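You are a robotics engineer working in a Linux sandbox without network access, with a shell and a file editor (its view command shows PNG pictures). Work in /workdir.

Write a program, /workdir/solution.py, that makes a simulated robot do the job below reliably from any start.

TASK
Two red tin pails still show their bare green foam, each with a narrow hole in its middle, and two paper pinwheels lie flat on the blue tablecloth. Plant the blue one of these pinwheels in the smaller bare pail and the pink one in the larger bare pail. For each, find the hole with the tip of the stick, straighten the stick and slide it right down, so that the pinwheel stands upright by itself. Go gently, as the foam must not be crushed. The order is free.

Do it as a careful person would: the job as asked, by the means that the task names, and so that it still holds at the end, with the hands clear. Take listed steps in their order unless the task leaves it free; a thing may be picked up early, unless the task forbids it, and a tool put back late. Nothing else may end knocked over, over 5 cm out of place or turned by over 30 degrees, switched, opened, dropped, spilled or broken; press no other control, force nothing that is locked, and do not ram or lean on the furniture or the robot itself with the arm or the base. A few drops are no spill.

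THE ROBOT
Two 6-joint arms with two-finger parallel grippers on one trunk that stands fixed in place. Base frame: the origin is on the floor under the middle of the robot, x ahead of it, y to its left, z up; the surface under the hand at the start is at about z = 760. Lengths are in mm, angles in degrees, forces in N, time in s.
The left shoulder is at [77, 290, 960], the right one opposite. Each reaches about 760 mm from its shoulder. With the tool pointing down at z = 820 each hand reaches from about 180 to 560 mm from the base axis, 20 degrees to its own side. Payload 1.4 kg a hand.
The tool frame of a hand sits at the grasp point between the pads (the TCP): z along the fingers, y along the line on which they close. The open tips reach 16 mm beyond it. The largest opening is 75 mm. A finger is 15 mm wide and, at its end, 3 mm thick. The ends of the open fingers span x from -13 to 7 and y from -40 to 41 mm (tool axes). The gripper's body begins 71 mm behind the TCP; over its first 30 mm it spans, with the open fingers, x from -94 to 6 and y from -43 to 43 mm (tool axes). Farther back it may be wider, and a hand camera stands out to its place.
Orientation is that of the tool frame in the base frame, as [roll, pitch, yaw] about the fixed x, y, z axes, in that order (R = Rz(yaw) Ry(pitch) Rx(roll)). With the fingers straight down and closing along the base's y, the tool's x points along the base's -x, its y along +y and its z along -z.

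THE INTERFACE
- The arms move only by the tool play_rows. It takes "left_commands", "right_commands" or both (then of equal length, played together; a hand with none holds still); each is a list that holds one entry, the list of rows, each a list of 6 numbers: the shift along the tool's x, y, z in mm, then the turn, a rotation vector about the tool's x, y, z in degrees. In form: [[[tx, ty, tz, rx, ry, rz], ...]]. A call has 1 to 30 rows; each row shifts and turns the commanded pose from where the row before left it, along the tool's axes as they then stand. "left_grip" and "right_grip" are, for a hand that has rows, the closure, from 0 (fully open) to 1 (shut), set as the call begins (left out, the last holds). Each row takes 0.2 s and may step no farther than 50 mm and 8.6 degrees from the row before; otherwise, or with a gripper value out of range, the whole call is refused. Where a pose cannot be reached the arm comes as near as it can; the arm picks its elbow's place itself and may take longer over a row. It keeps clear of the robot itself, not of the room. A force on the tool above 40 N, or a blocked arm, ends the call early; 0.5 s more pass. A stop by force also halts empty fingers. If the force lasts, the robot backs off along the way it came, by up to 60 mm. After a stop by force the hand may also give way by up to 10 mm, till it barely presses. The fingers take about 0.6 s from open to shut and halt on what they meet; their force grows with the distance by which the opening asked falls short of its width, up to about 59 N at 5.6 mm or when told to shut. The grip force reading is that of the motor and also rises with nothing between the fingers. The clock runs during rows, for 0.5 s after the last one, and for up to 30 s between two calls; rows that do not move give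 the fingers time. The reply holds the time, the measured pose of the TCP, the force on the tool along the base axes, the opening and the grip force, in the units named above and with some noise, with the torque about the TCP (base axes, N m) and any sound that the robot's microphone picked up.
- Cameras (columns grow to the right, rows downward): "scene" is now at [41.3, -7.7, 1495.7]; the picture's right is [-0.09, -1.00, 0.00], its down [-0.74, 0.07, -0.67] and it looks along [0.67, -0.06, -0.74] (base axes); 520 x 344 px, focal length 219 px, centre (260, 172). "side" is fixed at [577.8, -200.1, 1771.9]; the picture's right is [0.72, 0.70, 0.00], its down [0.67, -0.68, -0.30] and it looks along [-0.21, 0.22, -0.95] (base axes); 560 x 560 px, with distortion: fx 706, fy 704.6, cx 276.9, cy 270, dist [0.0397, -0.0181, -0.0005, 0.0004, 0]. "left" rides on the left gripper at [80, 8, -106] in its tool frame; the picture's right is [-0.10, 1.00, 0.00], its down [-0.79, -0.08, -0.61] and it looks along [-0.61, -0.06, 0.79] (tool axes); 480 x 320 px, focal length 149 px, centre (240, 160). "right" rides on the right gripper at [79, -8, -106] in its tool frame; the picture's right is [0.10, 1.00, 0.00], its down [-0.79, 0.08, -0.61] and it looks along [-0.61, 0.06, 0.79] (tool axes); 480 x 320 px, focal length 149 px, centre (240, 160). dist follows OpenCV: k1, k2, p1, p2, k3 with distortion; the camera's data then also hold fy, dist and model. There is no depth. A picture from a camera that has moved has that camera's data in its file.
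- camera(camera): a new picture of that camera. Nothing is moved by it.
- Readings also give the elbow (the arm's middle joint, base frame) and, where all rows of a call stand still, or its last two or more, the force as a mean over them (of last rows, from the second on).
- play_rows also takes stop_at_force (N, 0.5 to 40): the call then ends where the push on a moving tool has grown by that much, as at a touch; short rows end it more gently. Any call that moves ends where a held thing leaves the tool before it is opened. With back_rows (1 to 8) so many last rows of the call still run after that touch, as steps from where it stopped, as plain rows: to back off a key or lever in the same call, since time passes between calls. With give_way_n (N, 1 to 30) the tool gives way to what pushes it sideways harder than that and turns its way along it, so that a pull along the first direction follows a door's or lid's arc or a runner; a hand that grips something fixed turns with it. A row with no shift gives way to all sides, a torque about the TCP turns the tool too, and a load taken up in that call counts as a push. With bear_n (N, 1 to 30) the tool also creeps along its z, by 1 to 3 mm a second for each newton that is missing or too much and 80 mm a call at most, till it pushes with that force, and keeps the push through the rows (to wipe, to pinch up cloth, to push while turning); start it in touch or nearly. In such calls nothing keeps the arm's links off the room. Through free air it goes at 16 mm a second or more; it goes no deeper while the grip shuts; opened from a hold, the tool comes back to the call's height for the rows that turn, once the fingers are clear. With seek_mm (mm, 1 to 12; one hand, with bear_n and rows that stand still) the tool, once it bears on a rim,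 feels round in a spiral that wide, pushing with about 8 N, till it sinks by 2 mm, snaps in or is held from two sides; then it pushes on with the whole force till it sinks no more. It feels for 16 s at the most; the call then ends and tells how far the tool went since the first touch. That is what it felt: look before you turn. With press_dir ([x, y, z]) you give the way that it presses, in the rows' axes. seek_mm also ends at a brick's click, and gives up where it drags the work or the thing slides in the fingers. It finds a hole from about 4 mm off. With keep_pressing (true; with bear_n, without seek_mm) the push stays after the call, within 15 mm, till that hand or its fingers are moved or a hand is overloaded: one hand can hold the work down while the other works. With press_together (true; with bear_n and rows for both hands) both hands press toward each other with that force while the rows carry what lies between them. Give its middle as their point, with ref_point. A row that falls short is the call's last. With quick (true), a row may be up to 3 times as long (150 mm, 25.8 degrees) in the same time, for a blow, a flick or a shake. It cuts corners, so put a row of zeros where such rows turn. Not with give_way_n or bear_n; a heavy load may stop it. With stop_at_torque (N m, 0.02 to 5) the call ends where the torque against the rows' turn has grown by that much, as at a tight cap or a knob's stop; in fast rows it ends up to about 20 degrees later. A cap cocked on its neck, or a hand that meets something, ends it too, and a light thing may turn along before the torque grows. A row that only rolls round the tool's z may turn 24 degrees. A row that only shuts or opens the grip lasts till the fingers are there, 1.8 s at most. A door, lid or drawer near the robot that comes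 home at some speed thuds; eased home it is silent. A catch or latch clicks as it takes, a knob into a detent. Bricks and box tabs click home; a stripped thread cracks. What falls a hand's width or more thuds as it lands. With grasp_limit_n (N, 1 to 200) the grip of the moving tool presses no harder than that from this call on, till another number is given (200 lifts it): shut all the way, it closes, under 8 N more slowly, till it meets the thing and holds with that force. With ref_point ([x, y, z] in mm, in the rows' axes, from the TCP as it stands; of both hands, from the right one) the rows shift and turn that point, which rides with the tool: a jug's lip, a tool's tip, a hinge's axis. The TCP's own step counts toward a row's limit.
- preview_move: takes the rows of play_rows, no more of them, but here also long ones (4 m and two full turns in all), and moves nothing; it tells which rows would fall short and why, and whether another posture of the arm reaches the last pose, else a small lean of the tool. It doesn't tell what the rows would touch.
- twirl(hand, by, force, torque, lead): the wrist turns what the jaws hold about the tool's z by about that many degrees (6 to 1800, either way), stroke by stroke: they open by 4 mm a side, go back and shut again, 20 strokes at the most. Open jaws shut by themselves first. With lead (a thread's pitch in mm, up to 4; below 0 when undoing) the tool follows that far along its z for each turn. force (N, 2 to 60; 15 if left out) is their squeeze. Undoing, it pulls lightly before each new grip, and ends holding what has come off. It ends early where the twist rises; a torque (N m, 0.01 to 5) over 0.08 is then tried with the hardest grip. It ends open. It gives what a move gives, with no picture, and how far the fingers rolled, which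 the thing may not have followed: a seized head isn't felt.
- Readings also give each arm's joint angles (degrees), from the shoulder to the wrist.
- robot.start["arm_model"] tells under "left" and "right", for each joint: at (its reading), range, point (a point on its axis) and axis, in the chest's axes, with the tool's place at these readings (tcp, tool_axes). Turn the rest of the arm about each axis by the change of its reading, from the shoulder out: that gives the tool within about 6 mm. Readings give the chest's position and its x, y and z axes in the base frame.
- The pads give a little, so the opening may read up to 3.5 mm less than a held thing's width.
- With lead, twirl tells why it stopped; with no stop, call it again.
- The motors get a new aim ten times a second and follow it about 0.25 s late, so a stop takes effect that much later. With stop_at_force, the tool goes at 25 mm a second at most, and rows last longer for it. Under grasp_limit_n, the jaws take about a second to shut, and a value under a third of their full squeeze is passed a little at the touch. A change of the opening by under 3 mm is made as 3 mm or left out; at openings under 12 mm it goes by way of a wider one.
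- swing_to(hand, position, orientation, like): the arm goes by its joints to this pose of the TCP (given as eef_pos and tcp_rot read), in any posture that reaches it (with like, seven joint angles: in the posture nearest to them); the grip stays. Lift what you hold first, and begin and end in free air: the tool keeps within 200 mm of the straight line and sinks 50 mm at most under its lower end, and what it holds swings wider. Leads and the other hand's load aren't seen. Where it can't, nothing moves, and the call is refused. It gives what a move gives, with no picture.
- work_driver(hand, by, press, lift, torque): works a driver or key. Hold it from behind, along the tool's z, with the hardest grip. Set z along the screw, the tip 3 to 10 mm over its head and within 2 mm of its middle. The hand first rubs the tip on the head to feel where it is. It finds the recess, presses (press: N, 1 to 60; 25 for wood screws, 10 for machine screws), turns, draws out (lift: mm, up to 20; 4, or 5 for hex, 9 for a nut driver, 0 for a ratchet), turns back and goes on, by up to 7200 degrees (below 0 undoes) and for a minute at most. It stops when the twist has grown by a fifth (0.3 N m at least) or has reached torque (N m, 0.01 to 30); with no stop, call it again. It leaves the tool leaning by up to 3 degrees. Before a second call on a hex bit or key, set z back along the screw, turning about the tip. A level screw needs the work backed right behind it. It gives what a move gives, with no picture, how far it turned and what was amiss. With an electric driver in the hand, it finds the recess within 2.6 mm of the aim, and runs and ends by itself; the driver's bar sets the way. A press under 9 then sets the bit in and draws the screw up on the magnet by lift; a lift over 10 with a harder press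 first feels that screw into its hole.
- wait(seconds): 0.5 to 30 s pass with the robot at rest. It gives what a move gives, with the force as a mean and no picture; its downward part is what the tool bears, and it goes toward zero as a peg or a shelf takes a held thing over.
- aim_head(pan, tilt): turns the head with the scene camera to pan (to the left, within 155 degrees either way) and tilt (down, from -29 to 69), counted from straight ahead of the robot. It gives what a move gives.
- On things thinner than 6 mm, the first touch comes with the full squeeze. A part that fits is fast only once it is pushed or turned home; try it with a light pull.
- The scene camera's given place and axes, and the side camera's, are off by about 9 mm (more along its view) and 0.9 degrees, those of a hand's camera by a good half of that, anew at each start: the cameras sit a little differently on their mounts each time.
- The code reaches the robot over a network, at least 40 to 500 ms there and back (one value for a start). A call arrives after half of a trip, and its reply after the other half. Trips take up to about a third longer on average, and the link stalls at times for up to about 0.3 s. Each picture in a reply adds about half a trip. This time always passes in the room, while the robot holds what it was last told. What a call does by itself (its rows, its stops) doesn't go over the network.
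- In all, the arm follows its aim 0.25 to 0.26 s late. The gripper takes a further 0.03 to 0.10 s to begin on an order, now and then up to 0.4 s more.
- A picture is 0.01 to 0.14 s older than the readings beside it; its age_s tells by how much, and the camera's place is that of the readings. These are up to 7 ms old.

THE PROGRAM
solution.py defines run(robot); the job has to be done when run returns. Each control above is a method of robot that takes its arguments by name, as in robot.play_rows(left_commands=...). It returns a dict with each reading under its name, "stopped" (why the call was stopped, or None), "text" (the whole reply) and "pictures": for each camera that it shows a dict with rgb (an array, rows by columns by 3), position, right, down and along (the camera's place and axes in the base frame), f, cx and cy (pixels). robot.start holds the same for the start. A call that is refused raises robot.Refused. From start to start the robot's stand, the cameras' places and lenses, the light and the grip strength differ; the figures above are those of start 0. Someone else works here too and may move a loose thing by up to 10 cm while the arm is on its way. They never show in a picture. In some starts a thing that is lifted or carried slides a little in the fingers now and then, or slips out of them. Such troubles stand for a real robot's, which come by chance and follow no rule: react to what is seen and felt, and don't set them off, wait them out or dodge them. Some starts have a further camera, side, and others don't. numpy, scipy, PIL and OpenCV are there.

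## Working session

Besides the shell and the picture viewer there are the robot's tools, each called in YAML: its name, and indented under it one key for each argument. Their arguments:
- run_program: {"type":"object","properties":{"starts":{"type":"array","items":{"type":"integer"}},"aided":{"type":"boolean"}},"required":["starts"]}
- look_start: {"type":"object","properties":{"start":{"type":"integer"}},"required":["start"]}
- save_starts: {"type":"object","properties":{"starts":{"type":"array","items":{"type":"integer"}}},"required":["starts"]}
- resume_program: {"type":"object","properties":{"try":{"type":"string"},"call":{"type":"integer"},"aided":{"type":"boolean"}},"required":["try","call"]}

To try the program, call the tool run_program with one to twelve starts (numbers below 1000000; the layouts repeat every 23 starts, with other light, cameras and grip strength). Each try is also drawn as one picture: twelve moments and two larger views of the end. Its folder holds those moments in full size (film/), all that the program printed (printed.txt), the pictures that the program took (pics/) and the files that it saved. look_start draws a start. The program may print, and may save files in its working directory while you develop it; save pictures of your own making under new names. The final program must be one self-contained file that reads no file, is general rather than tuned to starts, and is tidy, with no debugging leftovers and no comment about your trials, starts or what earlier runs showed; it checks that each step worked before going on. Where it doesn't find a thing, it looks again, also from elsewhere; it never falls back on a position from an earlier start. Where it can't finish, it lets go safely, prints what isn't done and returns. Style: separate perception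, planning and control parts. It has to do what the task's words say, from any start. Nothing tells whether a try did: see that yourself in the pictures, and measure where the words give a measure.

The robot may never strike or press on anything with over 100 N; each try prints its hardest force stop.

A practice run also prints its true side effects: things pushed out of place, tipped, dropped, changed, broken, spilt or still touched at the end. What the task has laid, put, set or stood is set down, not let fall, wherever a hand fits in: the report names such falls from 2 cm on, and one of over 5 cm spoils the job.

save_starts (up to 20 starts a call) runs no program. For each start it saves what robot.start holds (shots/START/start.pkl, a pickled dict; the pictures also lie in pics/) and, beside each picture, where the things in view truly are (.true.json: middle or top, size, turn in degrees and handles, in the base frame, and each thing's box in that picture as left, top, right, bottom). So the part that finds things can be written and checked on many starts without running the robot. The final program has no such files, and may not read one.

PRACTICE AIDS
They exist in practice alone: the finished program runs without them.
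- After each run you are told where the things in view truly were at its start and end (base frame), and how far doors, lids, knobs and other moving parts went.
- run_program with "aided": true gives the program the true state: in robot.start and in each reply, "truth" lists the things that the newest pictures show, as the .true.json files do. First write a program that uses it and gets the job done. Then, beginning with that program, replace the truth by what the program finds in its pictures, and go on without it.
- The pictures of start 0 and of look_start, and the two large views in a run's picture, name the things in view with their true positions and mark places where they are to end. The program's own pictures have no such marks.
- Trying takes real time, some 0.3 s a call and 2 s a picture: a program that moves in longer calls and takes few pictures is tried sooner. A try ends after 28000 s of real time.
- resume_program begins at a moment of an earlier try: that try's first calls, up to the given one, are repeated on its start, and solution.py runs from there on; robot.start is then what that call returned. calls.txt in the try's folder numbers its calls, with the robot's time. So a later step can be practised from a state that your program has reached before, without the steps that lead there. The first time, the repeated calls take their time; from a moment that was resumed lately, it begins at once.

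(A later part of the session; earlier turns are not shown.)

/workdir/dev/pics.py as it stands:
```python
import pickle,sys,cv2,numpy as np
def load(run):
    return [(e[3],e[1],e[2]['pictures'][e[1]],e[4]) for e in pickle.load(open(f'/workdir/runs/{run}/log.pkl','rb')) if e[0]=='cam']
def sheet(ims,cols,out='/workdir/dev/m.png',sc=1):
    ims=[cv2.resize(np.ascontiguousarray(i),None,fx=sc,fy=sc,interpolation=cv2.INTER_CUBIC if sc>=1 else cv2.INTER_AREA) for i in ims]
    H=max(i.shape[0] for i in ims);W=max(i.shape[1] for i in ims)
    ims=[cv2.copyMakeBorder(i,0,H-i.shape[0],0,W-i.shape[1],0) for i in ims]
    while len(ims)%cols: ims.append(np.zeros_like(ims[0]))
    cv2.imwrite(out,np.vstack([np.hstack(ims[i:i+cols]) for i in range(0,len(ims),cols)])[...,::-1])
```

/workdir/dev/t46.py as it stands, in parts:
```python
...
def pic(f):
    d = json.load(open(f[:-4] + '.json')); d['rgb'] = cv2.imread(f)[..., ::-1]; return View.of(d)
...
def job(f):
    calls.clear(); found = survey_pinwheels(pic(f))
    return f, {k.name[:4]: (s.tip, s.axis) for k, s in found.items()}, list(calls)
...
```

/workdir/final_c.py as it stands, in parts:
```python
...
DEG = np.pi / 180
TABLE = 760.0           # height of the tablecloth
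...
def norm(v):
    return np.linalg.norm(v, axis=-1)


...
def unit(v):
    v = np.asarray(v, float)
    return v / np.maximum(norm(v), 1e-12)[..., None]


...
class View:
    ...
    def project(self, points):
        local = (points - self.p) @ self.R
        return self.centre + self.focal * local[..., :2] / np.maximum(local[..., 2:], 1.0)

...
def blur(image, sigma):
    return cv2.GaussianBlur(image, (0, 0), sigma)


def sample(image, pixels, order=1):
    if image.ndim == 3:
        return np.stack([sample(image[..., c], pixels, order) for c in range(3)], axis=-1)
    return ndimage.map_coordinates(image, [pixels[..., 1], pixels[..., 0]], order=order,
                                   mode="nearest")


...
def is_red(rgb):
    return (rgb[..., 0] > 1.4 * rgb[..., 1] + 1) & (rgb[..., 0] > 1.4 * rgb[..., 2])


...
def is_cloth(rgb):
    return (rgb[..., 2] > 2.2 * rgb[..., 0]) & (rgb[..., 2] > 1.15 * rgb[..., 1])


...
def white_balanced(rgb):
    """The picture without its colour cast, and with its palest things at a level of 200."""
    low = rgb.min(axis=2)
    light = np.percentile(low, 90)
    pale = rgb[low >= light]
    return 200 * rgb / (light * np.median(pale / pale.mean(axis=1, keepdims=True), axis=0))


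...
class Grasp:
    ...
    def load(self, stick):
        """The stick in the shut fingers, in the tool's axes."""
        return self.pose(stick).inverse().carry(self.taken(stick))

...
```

```bash
cd /workdir && cut -c1-220 runs/041_start6217/notes.txt | head -90; ls runs/041_start6217/pics | grep png | tr '\n' ' '; cat runs/042*/printed.txt | cut -c1-250
```

```text
  4 survey {'larger pail': ([627.53, 82.68, 872.09]), 'smaller pail': ([ 647.72, -181.71, 855.41])} {'blue pinwheel': (([ 469.58, -103.27, 764. ]), ([ 0.09, -0.98, 0.18])), 'pink pinwheel': (([556.01, 93.07, 764. ]), ([-
  4 grasp Grasp(side='left', roll=(-0.2617993877991494), skew=(0.0), aside=([-3.48, -0.41, 0. ]))
  8 stick [-6.88 10.95 0. ]
  9 steer left [515.9 234.5 852.4] [-2.02 3.21 0.59] [ 0.38 -0.31 -0.32] [-0.72 -0.14 -4.09] [-2. -0.3 1.2]
 10 steer left [515.7 237. 852. ] [-1.82 0.71 0.99] [0.18 0.07 0.06] [-2. 0.36 -3.4 ] [ 0.6 -0.6 1. ]
 11 stick [-1.03 -0.34 0. ]
 12 steer left [523.3 226. 819. ] [-0.44 -0.74 -2.71] [0.49 0.35 0.46] [-2.31 -0.16 -5.29] [-0.5 -0.5 1.7]
 13 steer left [523. 224.6 817.2] [-0.14 0.66 -0.91] [0.18 0.07 0.05] [-2.41 0.3 -5.92] [-1.6 0.6 0.9]
 14 stick [-0.78 -3.96 0. ]
 15 steer left [524.8 215.2 796. ] [2.32 0.41 2.86] [ 0.27 -0.5 0. ] [-0.78 0.59 -3.92] [-5. 0. 1.7]
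 16 steer left [527.2 215.8 797.5] [-0.08 -0.19 1.36] [-0.02 -0.21 0.01] [-0.84 0.46 -2.96] [-3.7 0.5 0.7]
 17 steer left [527.8 215.4 796.3] [ 0.25 -0.61 -1.62] [ 0.1 -0.03 0. ] [-0.74 0.22 -2.96] [-0.8 0.6 1.2]
 18 steer left [527.4 215.4 791.8] [ 1.5 -1.63 0.06] [ 0.09 -0.35 -0.01] [-0.14 -0.43 -2.96] [-6.3 0.2 2. ]
 19 steer left [528.4 213.4 789.8] [ 1.35 -0.64 -0.76] [ 0.08 -0.38 0.2 ] [ 0.4 -0.69 -2.95] [-4.8 0.4 1.1]
 20 steer left [532.4 212. 787.2] [-1.81 -0.25 -0.98] [-0.21 0.27 -0.12] [-0.32 -0.79 -2.95] [ 4.4 1. -0.2]
 21 steer left [533.3 210.1 786.3] [-1.86 0.63 -2.9 ] [-0.2 0.62 -0.14] [-1.07 -0.54 -3.19] [-1. 0.9 1.4]
 22 steer left [533.5 209.2 784.3] [-1.21 0.52 -3.71] [-0.1 0.78 -0.1 ] [-1.55 -0.33 -3.19] [-0.5 0.9 1.5]
 23 steer left [529.3 210.2 782.5] [0.82 2.11 5.3 ] [-0.21 -0.1 -0.2 ] [-0.98 1.15 0.52] [-2. -0.4 -0.4]
 24 steer left [528.8 211.5 782.7] [1.32 0.81 5.1 ] [-0.21 -0.29 -0.24] [-0.05 1.72 4.09] [ 1.5 -0.2 -2.2]
 25 steer left [526.6 212.7 784.1] [ 3.52 -0.39 3.7 ] [-0.33 -1.14 0.24] [2.41 1.45 6.68] [ 1.2 -0.7 -1.8]
 26 steer left [528.5 213.2 786.2] [ 1.62 -0.89 1.6 ] [-0.12 -0.67 0.09] [3.54 0.83 7.8 ] [ 3.2 0.1 -2.9]
 27 steer left [531.6 213. 788.7] [-1.48 -0.69 -0.9 ] [0.2 0.37 0.15] [2.51 0.35 7.17] [ 4. 0. -1.7]
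 28 steer left [531.5 212.5 788.6] [-1.38 -0.19 -0.8 ] [ 0.19 0.18 -0.19] [1.54 0.22 6.61] [ 2.6 -1.1 -2.1]
 29 steer left [530.5 211.9 789.3] [-0.38 0.41 -1.5 ] [ 0.19 0.08 -0.06] [1.28 0.51 5.56] [ 4.9 0.9 -1. ]
 30 steer left [530.2 211.8 788.5] [-0.08 0.51 -0.7 ] [-0.11 -0.01 -0.03] [1.22 0.87 5.07] [ 0.3 -0.1 -1.1]
 31 shut 6.70 [-0.02 -3.11 5.67]
 32 LOAD L 116.7 s 29.2 g [-0. 0. 0.] gap 6.7 | TL 116.6 s 28.6 g [ 0.9 -0.6 -1.6]
 35 LOAD L 116.7 s 18.2 g [-0. 0. 0.] gap 6.6 | TL 117.3 s 22.8 g [ 0.7 -0.3 -1.6]
 35 TROUBLE the pink pinwheel has slid in the fingers
 38 steer left [486.07 91.73 801.19] [-2.76 0.65 -2.19] [ 0.01 0.29 -0.03] [-1.63 -0.16 -6.12] [-0.5 0.4 1.2]
 39 steer left [497.5 205.7 818.2] [-1.09 0.45 0.33] [0.01 0.12 0.08] [-2.07 0.01 -6.12] [0.1 1. 2. ]
 40 steer left [496.4 206.1 816. ] [-0.17 0.09 -0.85] [-0.1 0.05 -0. ] [-2.13 0.05 -6.04] [0. 1. 2.3]
 41 steer left [496.1 206.7 810.4] [-0.06 -0.46 1.38] [-0.01 -0.04 0.01] [-2.16 -0.13 -6.25] [-3.7 -0.7 2.4]
 42 steer left [496.2 206.7 808.8] [-0.34 -0.42 -0.4 ] [-0.1 0.09 -0.01] [-2.29 -0.3 -5.91] [-2.2 0.3 1.5]
 43 steer left [495.5 205.8 805.1] [ 0.17 0.53 -0.07] [-0.1 0.11 0.09] [-2.22 -0.09 -5.91] [ 0.5 -0.2 1.3]
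 44 steer left [495.5 205.4 800.8] [-0.01 0.97 0.86] [-0.11 0.04 0.1 ] [-2.23 0.3 -5.93] [-0.7 0.9 0.8]
 45 steer left [495.2 206. 798.6] [ 0.1 0.42 -0.32] [-0.1 0.15 0.08] [-2.19 0.47 -5.71] [ 0.3 -0.2 1.1]
 46 steer left [494.4 205.8 793.5] [0.72 0.67 1.41] [-0.12 -0.02 0.11] [-1.9 0.74 -5.79] [-0.8 0. 1.7]
 47 steer left [494.6 206.6 791.1] [ 0.33 -0.09 0.44] [-0.12 -0. 0.11] [-1.77 0.7 -5.44] [-1.3 0.1 1.6]
 48 steer left [495.3 206.3 789.8] [-0.55 0.26 -1.64] [0.01 0.2 0.18] [-1.99 0.8 -5.33] [-0.9 -0.4 1.9]
 49 steer left [496.3 205.6 788.5] [-1.74 1. -3.71] [0.36 0.68 0.3 ] [-2.68 1.2 -5.33] [0.6 0.6 3.3]
 50 steer left [496.2 205.2 788.9] [-1.24 1.31 3.1 ] [0.36 0.64 0.21] [-3.55 2.12 -3.16] [ 3.2 -0.4 -1.3]
 51 steer left [493.8 205.2 788.9] [1.16 1.31 3.1 ] [ 0.36 -0.26 0.14] [-2.74 3.03 -0.99] [-2.3 0.2 -0.1]
 52 steer left [493.2 205.4 789.2] [1.76 1.11 2.8 ] [ 0.23 -0.44 0.07] [-1.51 3.81 0.97] [-0.8 0.9 -0.1]
 53 steer left [493. 205.7 789.4] [1.96 0.81 2.6 ] [ 0.11 -0.63 0.1 ] [-0.14 4.37 2.79] [-2.5 -0.6 -1.1]
 54 steer left [493.1 206.8 789.9] [ 1.86 -0.29 2.1 ] [-0.19 -0.59 -0. ] [1.17 4.16 4.26] [-1.3 0.1 -1.9]
 55 steer left [493.5 207.4 790.4] [ 1.46 -0.89 1.6 ] [-0.27 -0.48 -0.02] [2.19 3.54 5.38] [ 2.1 -0.1 -2.2]
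 56 steer left [493.6 207.6 790.6] [ 1.36 -1.09 1.4 ] [-0.26 -0.39 -0.03] [3.14 2.77 6.36] [-0.3 -0.2 -2.1]
 57 steer left [495. 207.6 791.5] [-0.04 -1.09 0.5 ] [-0.32 0.02 -0.09] [3.11 2.01 6.71] [ 1.8 1. -0.7]
 72 survey {'smaller pail': ([ 647.23, -181.76, 855.43]), 'larger pail': ([628.54, 82.65, 871.96])} {'blue pinwheel': (([ 469.31, -103.16, 764. ]), ([ 0.09, -0.98, 0.18]))}
 72 grasp Grasp(side='right', roll=(0.05235987755982989), skew=(0.0), aside=([-3.49, -0.32, 0. ]))
 75 stick [ 0.06 12.88 0. ]
 76 steer right [ 477.2 -221.2 858.1] [-3.49 -1.65 -3.71] [ 0.22 0.39 -0.07] [-0.46 0.66 -3.13] [-1.6 1.2 1.9]
 77 steer right [ 476.1 -222.2 855.6] [-2.39 -0.65 -1.21] [-0.06 0.17 0.06] [-2.13 0.21 -3.97] [ 0.2 -0.8 1.6]
 78 steer right [ 473.1 -222.1 852. ] [ 0.61 -0.75 2.39] [-0.03 -0.12 0.07] [-1.71 -0.32 -2.3 ] [1.3 0.9 1.3]
 79 steer right [ 473.2 -222.9 852. ] [0.51 0.05 2.39] [-0.03 -0.12 0.07] [-1.35 -0.29 -0.63] [-0.3 0.3 0.5]
 80 stick [4.48 0.35 0. ]
 81 steer right [ 479.2 -212.7 820.9] [-1.04 3.15 -4.33] [-0.01 0.65 -0.04] [-2.08 1.92 -3.66] [-0.4 -0.2 1.6]
 82 steer right [ 477.4 -209.7 816.8] [ 0.76 0.15 -0.23] [-0.04 -0.02 -0.16] [-1.54 2.02 -3.82] [-2.2 -0.7 1.9]
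 83 stick [-0.08 2.42 0. ]
 84 steer right [ 480.1 -200.2 800.2] [-1.19 -0.72 -1.59] [-0.17 0.25 0.06] [-2.38 1.52 -4.93] [-0.2 0. 1.6]
 85 steer right [ 480.2 -199. 795.8] [-0.21 -0.23 1.07] [-0.02 0.04 0.01] [-2.46 1.42 -4.93] [ 0.2 -1.1 1.9]
 86 steer right [ 480.6 -198.2 792.6] [-0.72 -0.07 0.93] [-0.04 -0.02 0.08] [-2.75 1.4 -4.67] [-2.7 0.3 2.2]
 87 steer right [ 479.2 -197.4 789.7] [0.58 0.1 0.5 ] [-0.06 0.01 0.09] [-2.52 1.44 -4.43] [ 2.1 -0.9 2.1]
 88 steer right [ 479.9 -196.7 788.1] [-0.23 0.36 -1.24] [-0.1 0.14 0.03] [-2.61 1.58 -4.31] [ 0.5 -0.3 1.7]
 89 steer right [ 479.4 -194.7 784.4] [ 0.16 -0.67 -0.87] [-0.11 0.08 0.11] [-2.55 1.31 -4.31] [-0.6 -0.7 1.2]
 90 steer right [ 479.8 -194.3 780.2] [-0.35 -0.11 -0. ] [-0.14 0.21 0.05] [-2.69 1.27 -4.53] [-0.1 -0.6 1.2]
 91 steer right [ 479.2 -194. 778.1] [ 0.14 0.56 -1.24] [-0.18 0.34 0.09] [-2.63 1.49 -4.53] [ 0.1 -0.1 1. ]
 92 shut 5.90 [ 0.17 4.45 -6.35]
 93 LOAD L 107.6 s 28.8 g [-0. -0. 0.] gap 5.9 | TL 96.8 s 29.2 g [ 3.5 -1. -6.3]
 96 LOAD L 107.6 s 28.8 g [0. 0. 0.] gap 5.9 | TL 97.8 s 29.2 g [ 3.4 -1.8 -6.1]
 99 LOAD L 107.7 s 28.7 g [0. 0. 0.] gap 5.9 | TL 92.1 s 30.9 g [ 4.5 1.8 -7.5]
100 foam [-2.85 5.1 0. ] 30.00 [ -2.8 4.25 103.48 16.55 61.63 -20.4 ]
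104 watch 4.91 [14.07]
106 sight [-126.89 -80.51 86.75] [-0.41 0.32] T [-136.1 -88.5 96.3] [-2.7 2.2] m[ 650. -175. 855.] 0
107 steer right [ 593.14 -205.76 905.8 ] [ 2.4 2.62 -4.72] [ 0.58 0.97 -0.44] [2.53 1.36 1.2 ] [-3.5 0. -0.7]
108 steer right [ 594.58 -203.96 901.32] [ 0.96 0.81 -0.25] [ 0.32 0.41 -0.1 ] [3.2 1.93 1.03] [-1.6 -0.2 -1.7]
109 sight [-48.03 -31.3 54.45] [0.1 0.39] T [-56.9 -39.1 62.3] [-2.8 2.4] m[ 650. -175. 855.] 0
110 steer right [ 633.8 -177.22 872.95] [ 1.88 0.56 -0.08] [-0.15 -0.36 0.26] [4.52 2.32 0.98] [-5.8 -1.6 -0.8]
112 two [-8.09 -5.82 7.5 ] L 99.9 s 29.6 g [ 5.6 4.9 -9.9] gap 5.9 | TL 92.4 s 30.4 g [ 5.4 0. -9.2]
112 sight [-17.92 -11.79 33.49] [-2.07 1.94] T [-19.2 -12.3 33.1] [-1.9 1.7] m[ 650. -175. 855.] 0
112 lean [ 5.92 0.75 56.98] [0. 0.]
113 steer right [ 647.78 -171.37 895.66] [-5.86 -0.59 -3.57] [0.14 1.1 0.14] [ 0.42 1.91 -1.52] [-8.7 -2. -1.7]
114 steer right [ 644.96 -171.43 894.42] [-3.04 -0.54 -2.33] [-0.05 0.44 0.19] [-1.71 1.53 -3.16] [-2. 0.5 -0.5]
115 steer right [ 640.31 -172.57 889.07] [1.61 0.6 3.01] [ 0.12 -0.58 0.08] [-0.59 1.95 -1.05] [-13.6 -1.1 -3.1]
116 steer right [ 639.59 -171.2 889.6 ] [ 2.33 -0.77 2.48] [-0.04 -0.66 -0.16] [1.05 1.41 0.69] [-6.9 -0.6 -3.6]
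117 steer right [ 642.43 -171.16 889.52] [-0.51 -0.8 2.56] [-0.14 -0.04 -0.02] [0.69 0.85 2.49] [ 5.9 -0.2 2.7]
118  steer right [ 1.18 -0.56 -15.12] [-0.07 -0.46 -0.08] lag -5.57 [7.6 0.9 1.2]
119  steer right [ 0.03 -0.81 -15.03] [-0.11 -0.25 -0.1 ] lag -2.66 [3.3 0.9 1.6]
120  steer right [ 0.84 -0.76 -11.51] [-0.02 -0.43 -0.1 ] lag -3.18 [5.8 0.1 0.9]
000_left.png 000_right.png 000_scene.png 000_side.png 005_scene.png 010_left.png 014_left.png 017_left.png 039_left.png 043_left.png 077_scene.png 079_scene.png 081_scene.png 083_scene.png 085_scene.png 087_scene.png 091_right.png 097_right.png 100_right.png 112_right.png 115_right.png 119_right.png 120_right.png 125_left.png 127_right.png 131_right.png 133_right.png 134_left.png 146_right.png 147_left.png 152_right.png 153_left.png 166_right.png 168_left.png 180_right.png 181_left.png 190_right.png 191_left.png 204_right.png 205_left.png 219_right.png 220_left.png 227_right.png 228_left.png 237_left.png 257_left.png 260_left.png 266_scene.png 268_scene.png 270_scene.png 272_scene.png 274_scene.png 276_scene.png 278_scene.png 280_scene.png 282_scene.png 284_scene.png 286_scene.png 288_scene.png 290_scene.png 292_scene.png 294_scene.png 296_scene.png 298_scene.png 300_scene.png 302_scene.png 304_scene.png 306_scene.png 308_scene.png 310_scene.png 312_scene.png 314_scene.png 316_scene.png 318_scene.png 320_scene.png 322_scene.png 324_scene.png 326_scene.png 328_scene.png 330_scene.png 332_scene.png 334_scene.png 336_scene.png 338_scene.png 340_scene.png 342_scene.png 344_scene.png 346_scene.png 348_scene.png 350_scene.png 352_scene.png 354_scene.png 356_scene.png 358_scene.png 360_scene.png 362_scene.png 364_scene.png 366_scene.png 368_scene.png 370_scene.png 372_scene.png 374_scene.png 376_scene.png 378_scene.png 380_scene.png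 382_scene.png 384_scene.png 386_scene.png 388_scene.png 390_scene.png 392_scene.png 394_scene.png 396_scene.png 398_scene.png 400_scene.png 402_scene.png 404_scene.png 406_scene.png 408_scene.png 410_scene.png 412_scene.png 414_scene.png 416_scene.png 418_scene.png 420_scene.png 422_scene.png 424_scene.png 426_scene.png 428_scene.png 430_scene.png 432_scene.png held tip [495.  95. 764.] hub [493.0, 383.0, 824.0] axis [-0.01  0.97  0.24] facing [ 0.01  0.24 -0.97]
58.0 [494.9, 207.6, 791.5] 35.8 tip [476.  96. 776.] hub [485.0, 389.0, 811.0] axis [0.03 0.99 0.15] facing [ 0.11  0.15 -0.98]
59.0 [489.4, 211.6, 827.9] 35.8 tip [310. 155. 767.] hub [484.0, 388.0, 811.0] axis [0.59 0.79 0.19] facing [ 0.11  0.15 -0.98]
59.8 [466.3, 226.0, 895.8] 35.8 tip [303. 159. 767.] hub [483.0, 388.0, 811.0] axis [0.61 0.77 0.18] facing [ 0.12  0.14 -0.98]
59.16 [459.6, 230.8, 923.3] 35.8 tip [303. 159. 767.] hub [483.0, 388.0, 811.0] axis [0.61 0.77 0.18] facing [ 0.12  0.14 -0.98]
60.0 [433.0, 265.6, 933.8] 35.8 tip [303. 159. 767.] hub [483.0, 388.0, 811.0] axis [0.61 0.77 0.18] facing [ 0.12  0.14 -0.98]
60.8 [348.8, 351.4, 964.7] 35.8 tip [303. 159. 767.] hub [483.0, 388.0, 811.0] axis [0.61 0.77 0.18] facing [ 0.12  0.14 -0.98]
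60.16 [272.4, 415.2, 997.1] 35.8 tip [303. 159. 767.] hub [483.0, 388.0, 811.0] axis [0.61 0.77 0.18] facing [ 0.12  0.14 -0.98]
60.24 [252.4, 430.2, 1006.3] 35.8 tip [303. 159. 767.] hub [483.0, 388.0, 811.0] axis [0.61 0.77 0.18] facing [ 0.12  0.14 -0.98]
```

```bash
cd /workdir && cat dev/view.py; python3 dev/view.py m.png 2 2 runs/041_start6217/pics/005_scene.png runs/041_start6217/pics/077_scene.png runs/041_start6217/pics/079_scene.png runs/041_start6217/pics/043_left.png; ls runs/042*/pics
```

```text
import sys, cv2, numpy as np
# view.py out scale cols file[:x0,y0,x1,y1] ...
out,sc,cols=sys.argv[1],float(sys.argv[2]),int(sys.argv[3]); ims=[]
for a in sys.argv[4:]:
    f,_,c=a.partition(':'); im=cv2.imread(f)
    if c: x0,y0,x1,y1=map(int,c.split(',')); im=im[y0:y1,x0:x1]
    im=cv2.resize(im,None,fx=sc,fy=sc,interpolation=cv2.INTER_CUBIC if sc>=1 else cv2.INTER_AREA)
    cv2.putText(im,f.split('/')[-1][:-4],(3,12),0,0.4,(0,255,255),1); ims.append(im)
H=max(i.shape[0] for i in ims);W=max(i.shape[1] for i in ims)
ims=[cv2.copyMakeBorder(i,0,H-i.shape[0],0,W-i.shape[1],0) for i in ims]
while len(ims)%cols: ims.append(np.zeros_like(ims[0]))
cv2.imwrite(out,np.vstack([np.hstack(ims[i:i+cols]) for i in range(0,len(ims),cols)]))
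073_scene.json
073_scene.png
074_left.json
074_left.png
076_scene.json
076_scene.png
077_left.json
077_left.png
079_scene.json
079_scene.png
080_left.json
080_left.png
082_scene.json
082_scene.png
083_left.json
083_left.png
085_scene.json
085_scene.png
086_left.json
086_left.png
088_scene.json
088_scene.png
089_left.json
089_left.png
091_scene.json
091_scene.png
092_left.json
092_left.png
094_scene.json
094_scene.png
095_left.json
095_left.png
097_scene.json
097_scene.png
098_left.json
098_left.png
```

View /workdir/m.png

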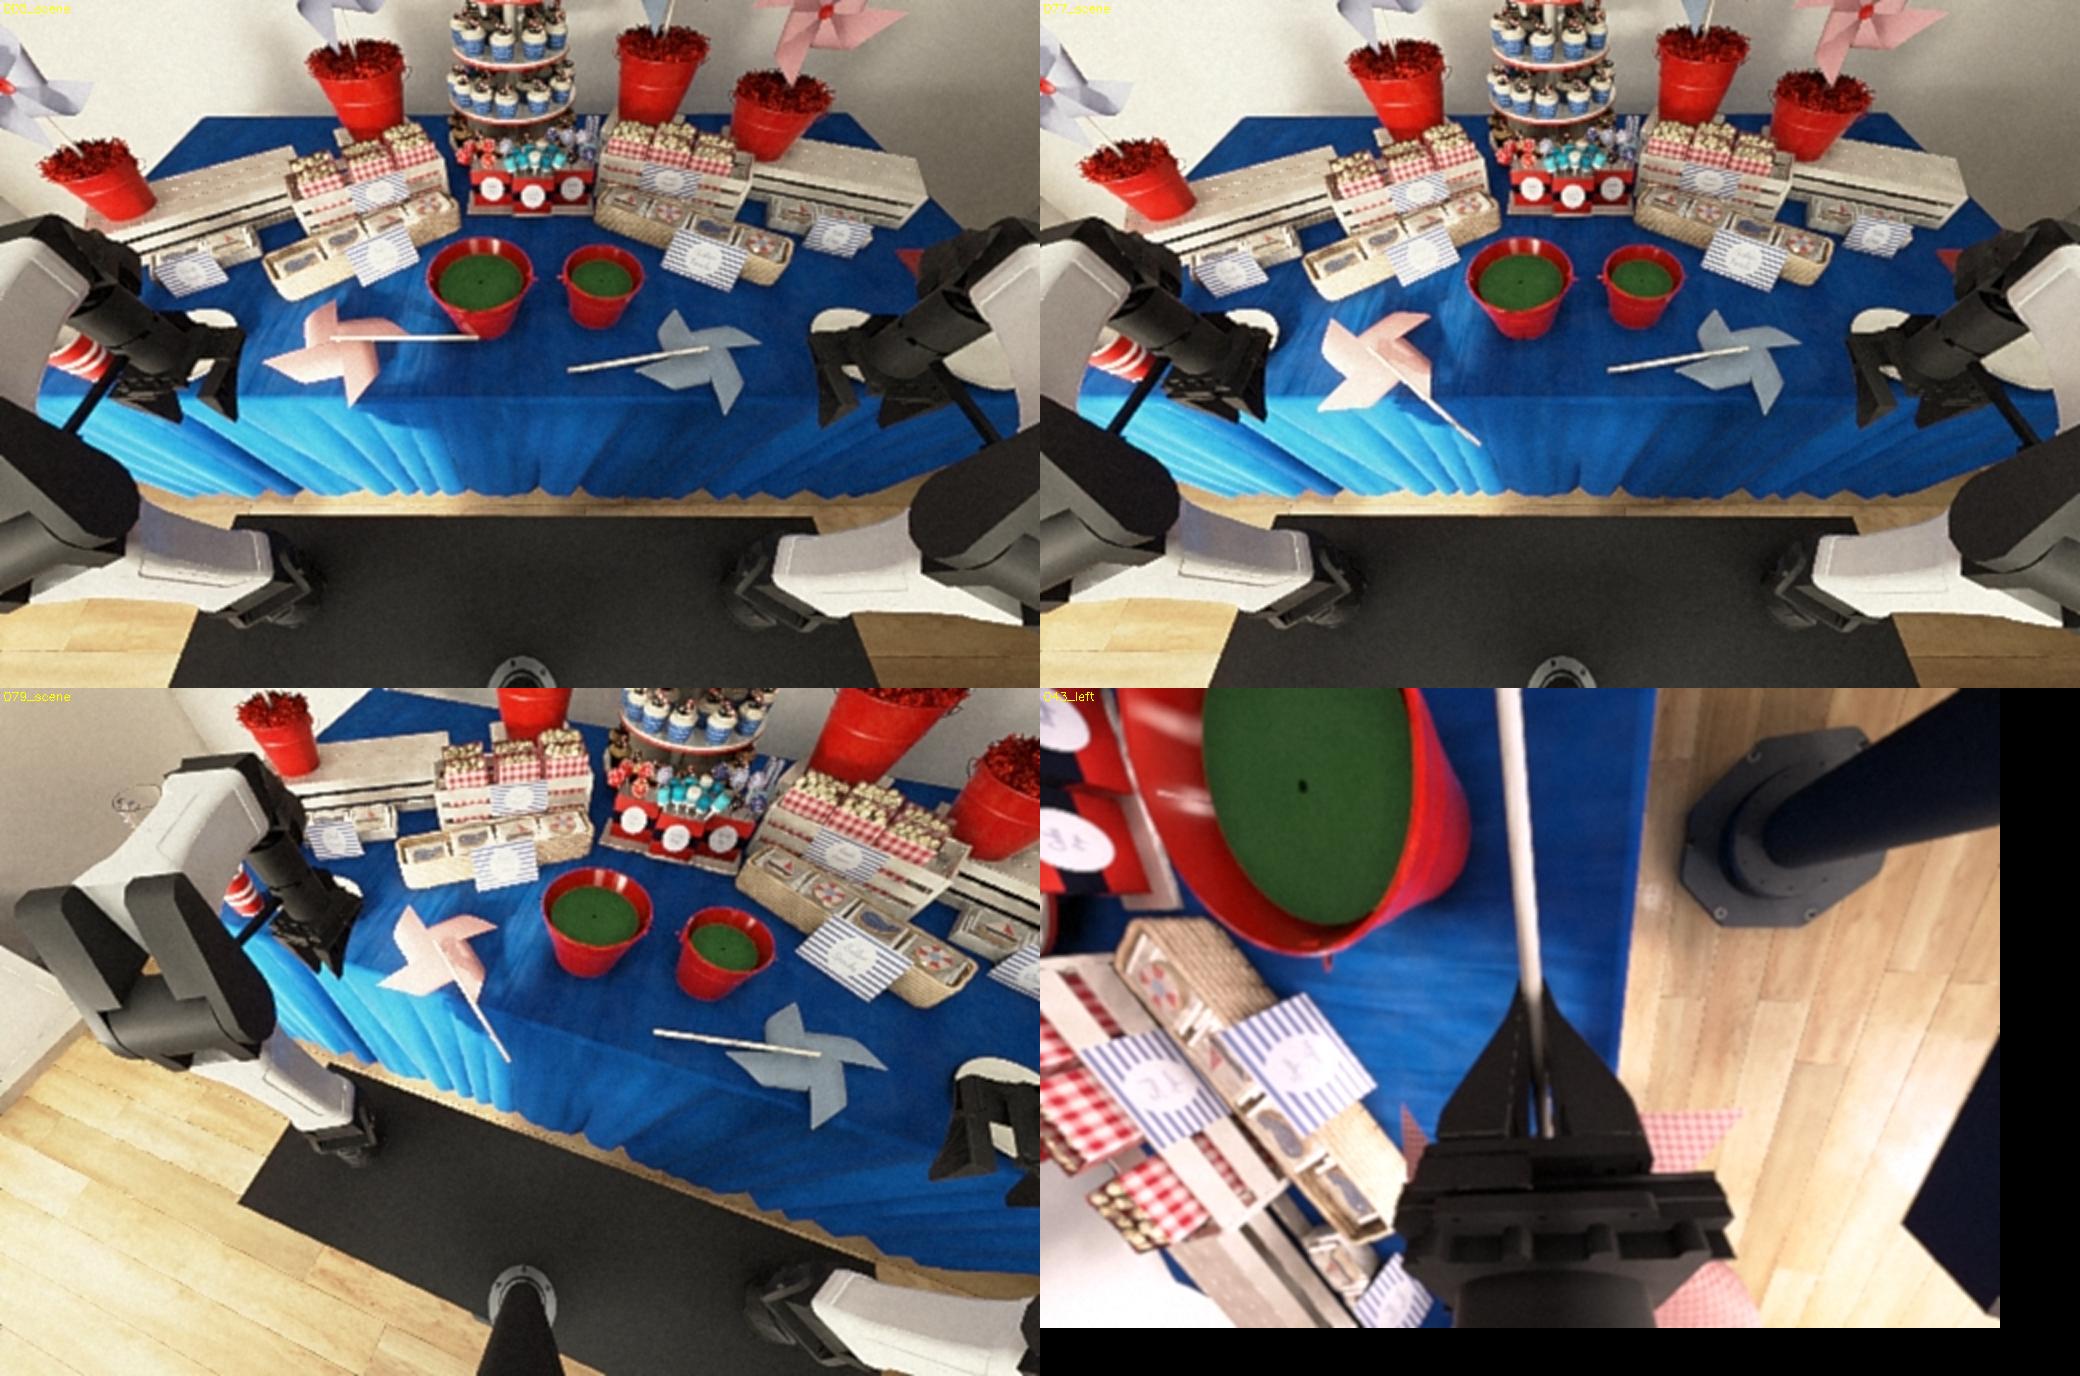

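```bash
cd /workdir && grep -H "SET off" runs/*/notes.txt | cut -c1-160; echo; grep -l "slid in the fingers\|right down\|no room at" runs/*/notes.txt | tr '\n' ' '; cat dev/lib.py | head -60
```

```text
runs/034_start1012/notes.txt: 54 SET off [30. 10. 6.] turn 15.40
runs/034_start1012/notes.txt:108 SET off [ -0. -10. 3.] turn -3.92
runs/034_start1012/notes.txt:256 SET off [ 8. -14. 3.] turn -5.26
runs/034_start1019/notes.txt: 59 SET off [32. 0. 6.] turn 11.26
runs/034_start1019/notes.txt:111 SET off [ 1. -4. 3.] turn -2.93
runs/034_start2002/notes.txt: 54 SET off [35. 9. 6.] turn 16.28
runs/034_start2002/notes.txt:105 SET off [ 3. -5. 3.] turn 2.27
runs/034_start2008/notes.txt: 55 SET off [32. 17. 6.] turn 18.32
runs/034_start2008/notes.txt:108 SET off [-1. 1. 3.] turn -0.85
runs/034_start2008/notes.txt:159 SET off [-10. 5. 6.] turn -0.05
runs/034_start5011/notes.txt: 57 SET off [32. 3. 6.] turn 11.48
runs/034_start5011/notes.txt:108 SET off [3. 2. 3.] turn -3.66
runs/034_start5011/notes.txt:298 SET off [14. -4. 3.] turn -10.41
runs/034_start9/notes.txt: 58 SET off [31. 7. 6.] turn 13.03
runs/034_start9/notes.txt:107 SET off [-3. 6. 3.] turn -0.77

runs/016_start1/notes.txt runs/023_start4/notes.txt runs/023_start8/notes.txt runs/024_start12/notes.txt runs/024_start13/notes.txt runs/024_start14/notes.txt runs/024_start16/notes.txt runs/024_start21/notes.txt runs/024_start8/notes.txt runs/026_start21/notes.txt runs/027_start1012/notes.txt runs/027_start1019/notes.txt runs/027_start5011/notes.txt runs/032_start2002/notes.txt runs/032_start2008/notes.txt runs/034_start1012/notes.txt runs/034_start2008/notes.txt runs/034_start5011/notes.txt runs/037_start3110/notes.txt runs/037_start3113/notes.txt runs/037_start3114/notes.txt runs/041_start6210/notes.txt runs/041_start6214/notes.txt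 runs/041_start6217/notes.txt import pickle,sys,time,glob
sys.path.insert(0,'/workdir/dev')
from pics import *
for _f in sorted(glob.glob('/workdir/src/p*.py')): exec(compile(open(_f).read(),_f,'exec'))
np.set_printoptions(precision=2,suppress=True,linewidth=170)
NAMES={PINK:('medium pink pinwheel','left medium pinwheel vanes','floral foam block big'),BLUE:('small blue pinwheel','right small pinwheel vanes','floral foam block small')}
def true_stick(K,kind):
    n,v,_=NAMES[kind]; c=np.array(K[n]['centre']); ax=np.array(K[v]['axis']); u=unit(np.array(K[v]['pivot'])-11*ax-c); u=unit(across(u,unit(ax)))
    return Stick(kind,c-u*kind.length/2,u,ax)
def true_mouth(K,kind):
    t=K.get(NAMES[kind][2])
    return None if t is None else np.r_[t['centre'][:2],t['foot_top_z'][1]]
def note(*a): pass
```

```bash
cd /workdir && python3 - <<'E'
import pickle,numpy as np
log=pickle.load(open('runs/041_start6217/log.pkl','rb'))
for t in log[0][2]['truth']:
    if 'pinwheel' in t['name'] and ('left medium' in t['name'] or 'pink' in t['name'] or 'small' in t['name']): print(t)
for n in (4,8,11,14,32,35,62,63,64,66):
    t=log[n][3].get('left medium pinwheel vanes'); print(n,log[n][0],t)
E
```

```text
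{'name': 'small blue pinwheel', 'centre': [482.0, -240.0, 793.0], 'size': [8.0, 8.0, 290.0], 'yaw': 5.0, 'tilt': 80, 'foot_top_z': [764.0, 823.0]}
{'name': 'medium pink pinwheel', 'centre': [535.0, 251.0, 797.0], 'size': [8.0, 8.0, 310.0], 'yaw': -172.0, 'tilt': 80, 'foot_top_z': [766.0, 828.0]}
{'name': 'right small pinwheel vanes', 'centre': [493.0, -372.0, 790.0], 'moves': 'turns', 'axis': [0.02, -0.18, -0.98], 'pivot': [493.0, -369.0, 805.0], 'now': 7.3, 'shut_open': [0.0, 360.0]}
4 camera {'name': 'left medium pinwheel vanes', 'centre': [515.0, 393.0, 793.0], 'moves': 'turns', 'axis': [-0.06, 0.17, -0.98], 'pivot': [516.0, 390.0, 810.0], 'now': 9.2, 'shut_open': [0.0, 360.0]}
8 camera {'name': 'left medium pinwheel vanes', 'centre': [515.0, 393.0, 793.0], 'moves': 'turns', 'axis': [-0.06, 0.17, -0.98], 'pivot': [516.0, 390.0, 810.0], 'now': 9.2, 'shut_open': [0.0, 360.0]}
11 camera {'name': 'left medium pinwheel vanes', 'centre': [515.0, 393.0, 793.0], 'moves': 'turns', 'axis': [-0.06, 0.17, -0.98], 'pivot': [516.0, 390.0, 810.0], 'now': 9.2, 'shut_open': [0.0, 360.0]}
14 camera {'name': 'left medium pinwheel vanes', 'centre': [515.0, 393.0, 793.0], 'moves': 'turns', 'axis': [-0.06, 0.17, -0.98], 'pivot': [516.0, 390.0, 810.0], 'now': 9.2, 'shut_open': [0.0, 360.0]}
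32 camera {'name': 'left medium pinwheel vanes', 'centre': [508.0, 392.0, 793.0], 'moves': 'turns', 'axis': [-0.07, 0.16, -0.98], 'pivot': [509.0, 389.0, 811.0], 'now': 5.1, 'shut_open': [0.0, 360.0]}
35 camera {'name': 'left medium pinwheel vanes', 'centre': [437.0, 389.0, 923.0], 'moves': 'turns', 'axis': [-0.01, 0.07, -1.0], 'pivot': [437.0, 388.0, 940.0], 'now': -26.6, 'shut_open': [0.0, 360.0]}
62 camera {'name': 'left medium pinwheel vanes', 'centre': [485.0, 391.0, 794.0], 'moves': 'turns', 'axis': [0.12, 0.14, -0.98], 'pivot': [483.0, 389.0, 811.0], 'now': -68.4, 'shut_open': [0.0, 360.0]}
63 aim_head {'name': 'left medium pinwheel vanes', 'centre': [485.0, 391.0, 794.0], 'moves': 'turns', 'axis': [0.12, 0.14, -0.98], 'pivot': [483.0, 389.0, 811.0], 'now': -68.4, 'shut_open': [0.0, 360.0]}
64 camera {'name': 'left medium pinwheel vanes', 'centre': [485.0, 391.0, 794.0], 'moves': 'turns', 'axis': [0.12, 0.14, -0.98], 'pivot': [483.0, 389.0, 811.0], 'now': -68.4, 'shut_open': [0.0, 360.0]}
66 camera {'name': 'left medium pinwheel vanes', 'centre': [485.0, 391.0, 794.0], 'moves': 'turns', 'axis': [0.12, 0.14, -0.98], 'pivot': [483.0, 389.0, 811.0], 'now': -68.4, 'shut_open': [0.0, 360.0]}
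```

```bash
cd /workdir && grep -h "TROUBLE" runs/*/notes.txt | sed 's/^ *[0-9]* //' | cut -c1-70 | sort | uniq -c | sort -rn | head -30; grep -c "" /dev/null; grep -l "left the fingers" runs/*/notes.txt; cat dev/pics.py; cat dev/t46.py; cat dev/t47.py
```

```text
     49 TROUBLE the pink pinwheel has slid in the fingers
     22 TROUBLE the pink pinwheel isn't where it was
     19 TROUBLE the left arm was stopped: out of reach
     15 TROUBLE the stick is out of sight
     14 TROUBLE no loose pinwheel with a bare pail is in sight
     10 TROUBLE forced
      6 TROUBLE the tip doesn't find the hole
      6 TROUBLE the blue pinwheel isn't where it was
      6 TROUBLE the blue pinwheel has slid in the fingers
      4 TROUBLE there is no room to take the blue pinwheel
      4 TROUBLE the pink pinwheel doesn't go right down
      4 TROUBLE the larger pail has moved
      4 TROUBLE left the fingers
      4 TROUBLE artificial drop
      2 TROUBLE the right arm was stopped: out of reach
      1 TROUBLE there is no room to take the pink pinwheel
      1 TROUBLE the smaller pail has moved
      1 TROUBLE the right hand doesn't see the smaller pail
      1 TROUBLE the right arm was stopped: stopped in row 12 (right hand): the
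      1 TROUBLE the pink pinwheel has moved
      1 TROUBLE the fingers missed the blue pinwheel
      1 TROUBLE the blue pinwheel isn't seen to stand
      1 TROUBLE the blue pinwheel doesn't go right down
      1 TROUBLE case wheel
      1 TROUBLE case stage
      1 TROUBLE case pail
      1 TROUBLE case over
      1 TROUBLE case lift
      1 TROUBLE case carry
0
runs/031_start0/notes.txt
runs/031_start2/notes.txt
runs/031_start3/notes.txt
runs/031_start5/notes.txt
import pickle,sys,cv2,numpy as np
def load(run):
    return [(e[3],e[1],e[2]['pictures'][e[1]],e[4]) for e in pickle.load(open(f'/workdir/runs/{run}/log.pkl','rb')) if e[0]=='cam']
def sheet(ims,cols,out='/workdir/dev/m.png',sc=1):
    ims=[cv2.resize(np.ascontiguousarray(i),None,fx=sc,fy=sc,interpolation=cv2.INTER_CUBIC if sc>=1 else cv2.INTER_AREA) for i in ims]
    H=max(i.shape[0] for i in ims);W=max(i.shape[1] for i in ims)
    ims=[cv2.copyMakeBorder(i,0,H-i.shape[0],0,W-i.shape[1],0) for i in ims]
    while len(ims)%cols: ims.append(np.zeros_like(ims[0]))
    cv2.imwrite(out,np.vstack([np.hstack(ims[i:i+cols]) for i in range(0,len(ims),cols)])[...,::-1])
import os; os.environ['OMP_NUM_THREADS'] = os.environ['OPENBLAS_NUM_THREADS'] = '1'
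from lib import *
import json, lib, hashlib
from multiprocessing import Pool
cv2.setNumThreads(1)
def pic(f):
    d = json.load(open(f[:-4] + '.json')); d['rgb'] = cv2.imread(f)[..., ::-1]; return View.of(d)
num = lambda f: int(os.path.basename(f).split('_')[0])
calls = []; _like = likeness
def like(view, colours, stick):
    s = _like(view, colours, stick); calls.append((stick.kind.name[:4], s, stick.tip, stick.axis)); return s
lib.likeness = like
def job(f):
    calls.clear(); found = survey_pinwheels(pic(f))
    return f, {k.name[:4]: (s.tip, s.axis) for k, s in found.items()}, list(calls)
if __name__ == '__main__':
    fs, seen = [], set()
    for f in sorted(glob.glob('../runs/*/pics/*_scene.png'), reverse=True):
        key = (f.split('/')[2].split('start')[1], num(f) // 12)
        if num(f) and key not in seen: seen.add(key); fs.append(f)
    print(len(fs))
    with Pool(2) as p: out = p.map(job, fs, 4)
    pickle.dump(out, open('t46.pkl', 'wb'))
import pickle, numpy as np, os
np.set_printoptions(precision=2, suppress=True, linewidth=170)
out = pickle.load(open('t46.pkl', 'rb')); num = lambda f: int(os.path.basename(f).split('_')[0])
good = {'pink': [], 'blue': []}; bad = {'pink': [], 'blue': []}
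for f, found, calls in out:
    s = int(f.split('/')[2].split('start')[1]); off = {0: 0, 3: 0, 6: 0, 9: 0, 1: 100, 4: 100, 7: 100, 10: 100}.get(s % 23, 50)
    T = {'pink': (np.array([456 + off, 100]), np.array([-.14, .99])), 'blue': (np.array([370 + off, -98]), np.array([.09, -1]))}
    near = lambda k, tip, ax, r: np.linalg.norm(tip[:2] - T[k][0]) < r and ax[:2] @ T[k][1] > 0.8
    for k in T:
        if k in found and not near(k, *found[k], 50 if num(f) < 9 else 110): print('odd', f[8:], k, found[k][0], found[k][1])
        if k not in found and num(f) < 9: print('missing', f[8:], k)
        g = [c[1] for c in calls if c[0] == k and near(k, c[2], c[3], 130)]; b = [(c[1], f[8:], c[2][:2], c[3][:2]) for c in calls if c[0] == k and np.linalg.norm(c[2][:2] + 280 * c[3][:2] - T[k][0] - 280 * T[k][1]) > 130]
        if g and num(f) < 9: good[k].append(max(g))
        if b: bad[k].append(max(b, key=lambda x: x[0]))
for k in good:
    print(k, 'true', np.percentile(good[k], [0, 5, 50, 100]), 'false', np.percentile([b[0] for b in bad[k]], [50, 95, 100]))
    for b in sorted(bad[k], key=lambda x: -x[0])[:4]: print('   ', round(b[0], 2), *b[1:])
```

```bash
cd /workdir/dev && cat > t60.py <<'E'
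from t46 import *
import sys
for f in sys.argv[1:]:
    f, found, cs = job(f)
    print(f, found)
    for c in sorted(cs, key=lambda c: -c[1])[:4]: print('   ', c)
    view = pic(f)
    white = view.rgb.min(axis=2)
    width = 2 * int(10 * view.focal / (view.p[2] - TABLE)) + 1
    ground = cv2.morphologyEx(white, cv2.MORPH_OPEN, np.ones((max(width, 5),) * 2))
    thin = (white - ground > 0.5 * white) & (white - ground > 0.25 * np.percentile(white, 90))
    colours = white_balanced(blur(view.rgb, 0.8))
    lines = cv2.HoughLinesP(thin.astype(np.uint8), 1, DEG, 12, minLineLength=14, maxLineGap=2)
    t = view.project(np.array([[303,159,767.],[400,280,790]])); print('true px', t)
    for line in lines.reshape(-1,2,2).astype(float):
        if norm(line.mean(0) - t.mean(0)) < 35:
            way = unit(line[1] - line[0])
            on_line = line[0] + np.outer(np.linspace(0, 1, 12), line[1] - line[0])
            beside = sample(colours, on_line + np.outer([-width, width], [-way[1], way[0]])[:, None])
            print(line.ravel(), np.mean(is_cloth(beside) | is_red(beside)), beside[0, ::4].round())
E
python3 t60.py ../runs/041_start6217/pics/0{77,79,83}_scene.png
```

```text
../runs/041_start6217/pics/077_scene.png {'blue': (array([ 469.31, -103.16,  764.  ]), array([ 0.09, -0.98,  0.18]))}
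    ('blue', np.float64(1.4), array([ 469.31, -103.16,  764.  ]), array([ 0.09, -0.98,  0.18]))
    ('blue', np.float64(1.4), array([ 469.31, -103.16,  764.  ]), array([ 0.09, -0.98,  0.18]))
    ('blue', np.float64(1.4), array([ 469.27, -103.16,  764.  ]), array([ 0.09, -0.98,  0.18]))
    ('blue', np.float64(1.3133333333333335), array([467.53, -83.56, 760.46]), array([ 0.09, -0.98,  0.18]))
true px [[217.36 222.37]
 [188.87 196.7 ]]
[193. 200. 220. 222.] 1.0 [[ 53.  70. 118.]
 [ 24.  91. 178.]
 [ 23.  92. 171.]]
[193. 201. 219. 222.] 0.9583333333333334 [[ 53.  69. 116.]
 [ 27.  90. 174.]
 [ 25.  94. 174.]]
[194. 200. 208. 211.] 1.0 [[ 34.  61. 119.]
 [ 25.  82. 160.]
 [ 22.  92. 179.]]
../runs/041_start6217/pics/079_scene.png {'blue': (array([ 471.52, -103.75,  764.  ]), array([ 0.09, -0.98,  0.18]))}
    ('blue', np.float64(1.4), array([ 471.52, -103.75,  764.  ]), array([ 0.09, -0.98,  0.18]))
    ('blue', np.float64(1.4), array([ 471.52, -103.75,  764.  ]), array([ 0.09, -0.98,  0.18]))
    ('blue', np.float64(1.4), array([ 471.52, -103.75,  764.  ]), array([ 0.09, -0.98,  0.18]))
    ('blue', np.float64(1.3466666666666667), array([469.63, -84.16, 760.46]), array([ 0.09, -0.98,  0.18]))
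true px [[251.99 186.29]
 [233.03 154.75]]
[239. 159. 254. 187.] 1.0 [[ 27.  71. 147.]
 [ 22.  91. 182.]
 [ 20.  84. 167.]]
[238. 160. 251. 184.] 1.0 [[ 28.  72. 150.]
 [ 23.  90. 181.]
 [ 23.  87. 171.]]
../runs/041_start6217/pics/083_scene.png {'blue': (array([ 469.17, -102.51,  764.  ]), array([ 0.08, -0.98,  0.18]))}
    ('blue', np.float64(1.4), array([ 469.17, -102.51,  764.  ]), array([ 0.08, -0.98,  0.18]))
    ('blue', np.float64(1.4), array([ 469.17, -102.51,  764.  ]), array([ 0.08, -0.98,  0.18]))
    ('blue', np.float64(1.4), array([ 469.17, -102.51,  764.  ]), array([ 0.08, -0.98,  0.18]))
    ('blue', np.float64(1.4), array([ 469.15, -102.51,  764.  ]), array([ 0.09, -0.98,  0.18]))
true px [[213.95 279.38]
 [185.41 249.41]]
[189. 252. 216. 279.] 0.9583333333333334 [[ 61.  70. 108.]
 [ 23.  76. 149.]
 [ 25.  91. 166.]]
[191. 253. 216. 278.] 1.0 [[ 25.  53. 107.]
 [ 20.  76. 150.]
 [ 22.  87. 161.]]
[189. 253. 204. 268.] 0.9583333333333334 [[ 51.  61. 101.]
 [ 29.  77. 148.]
 [ 26.  74. 144.]]
```

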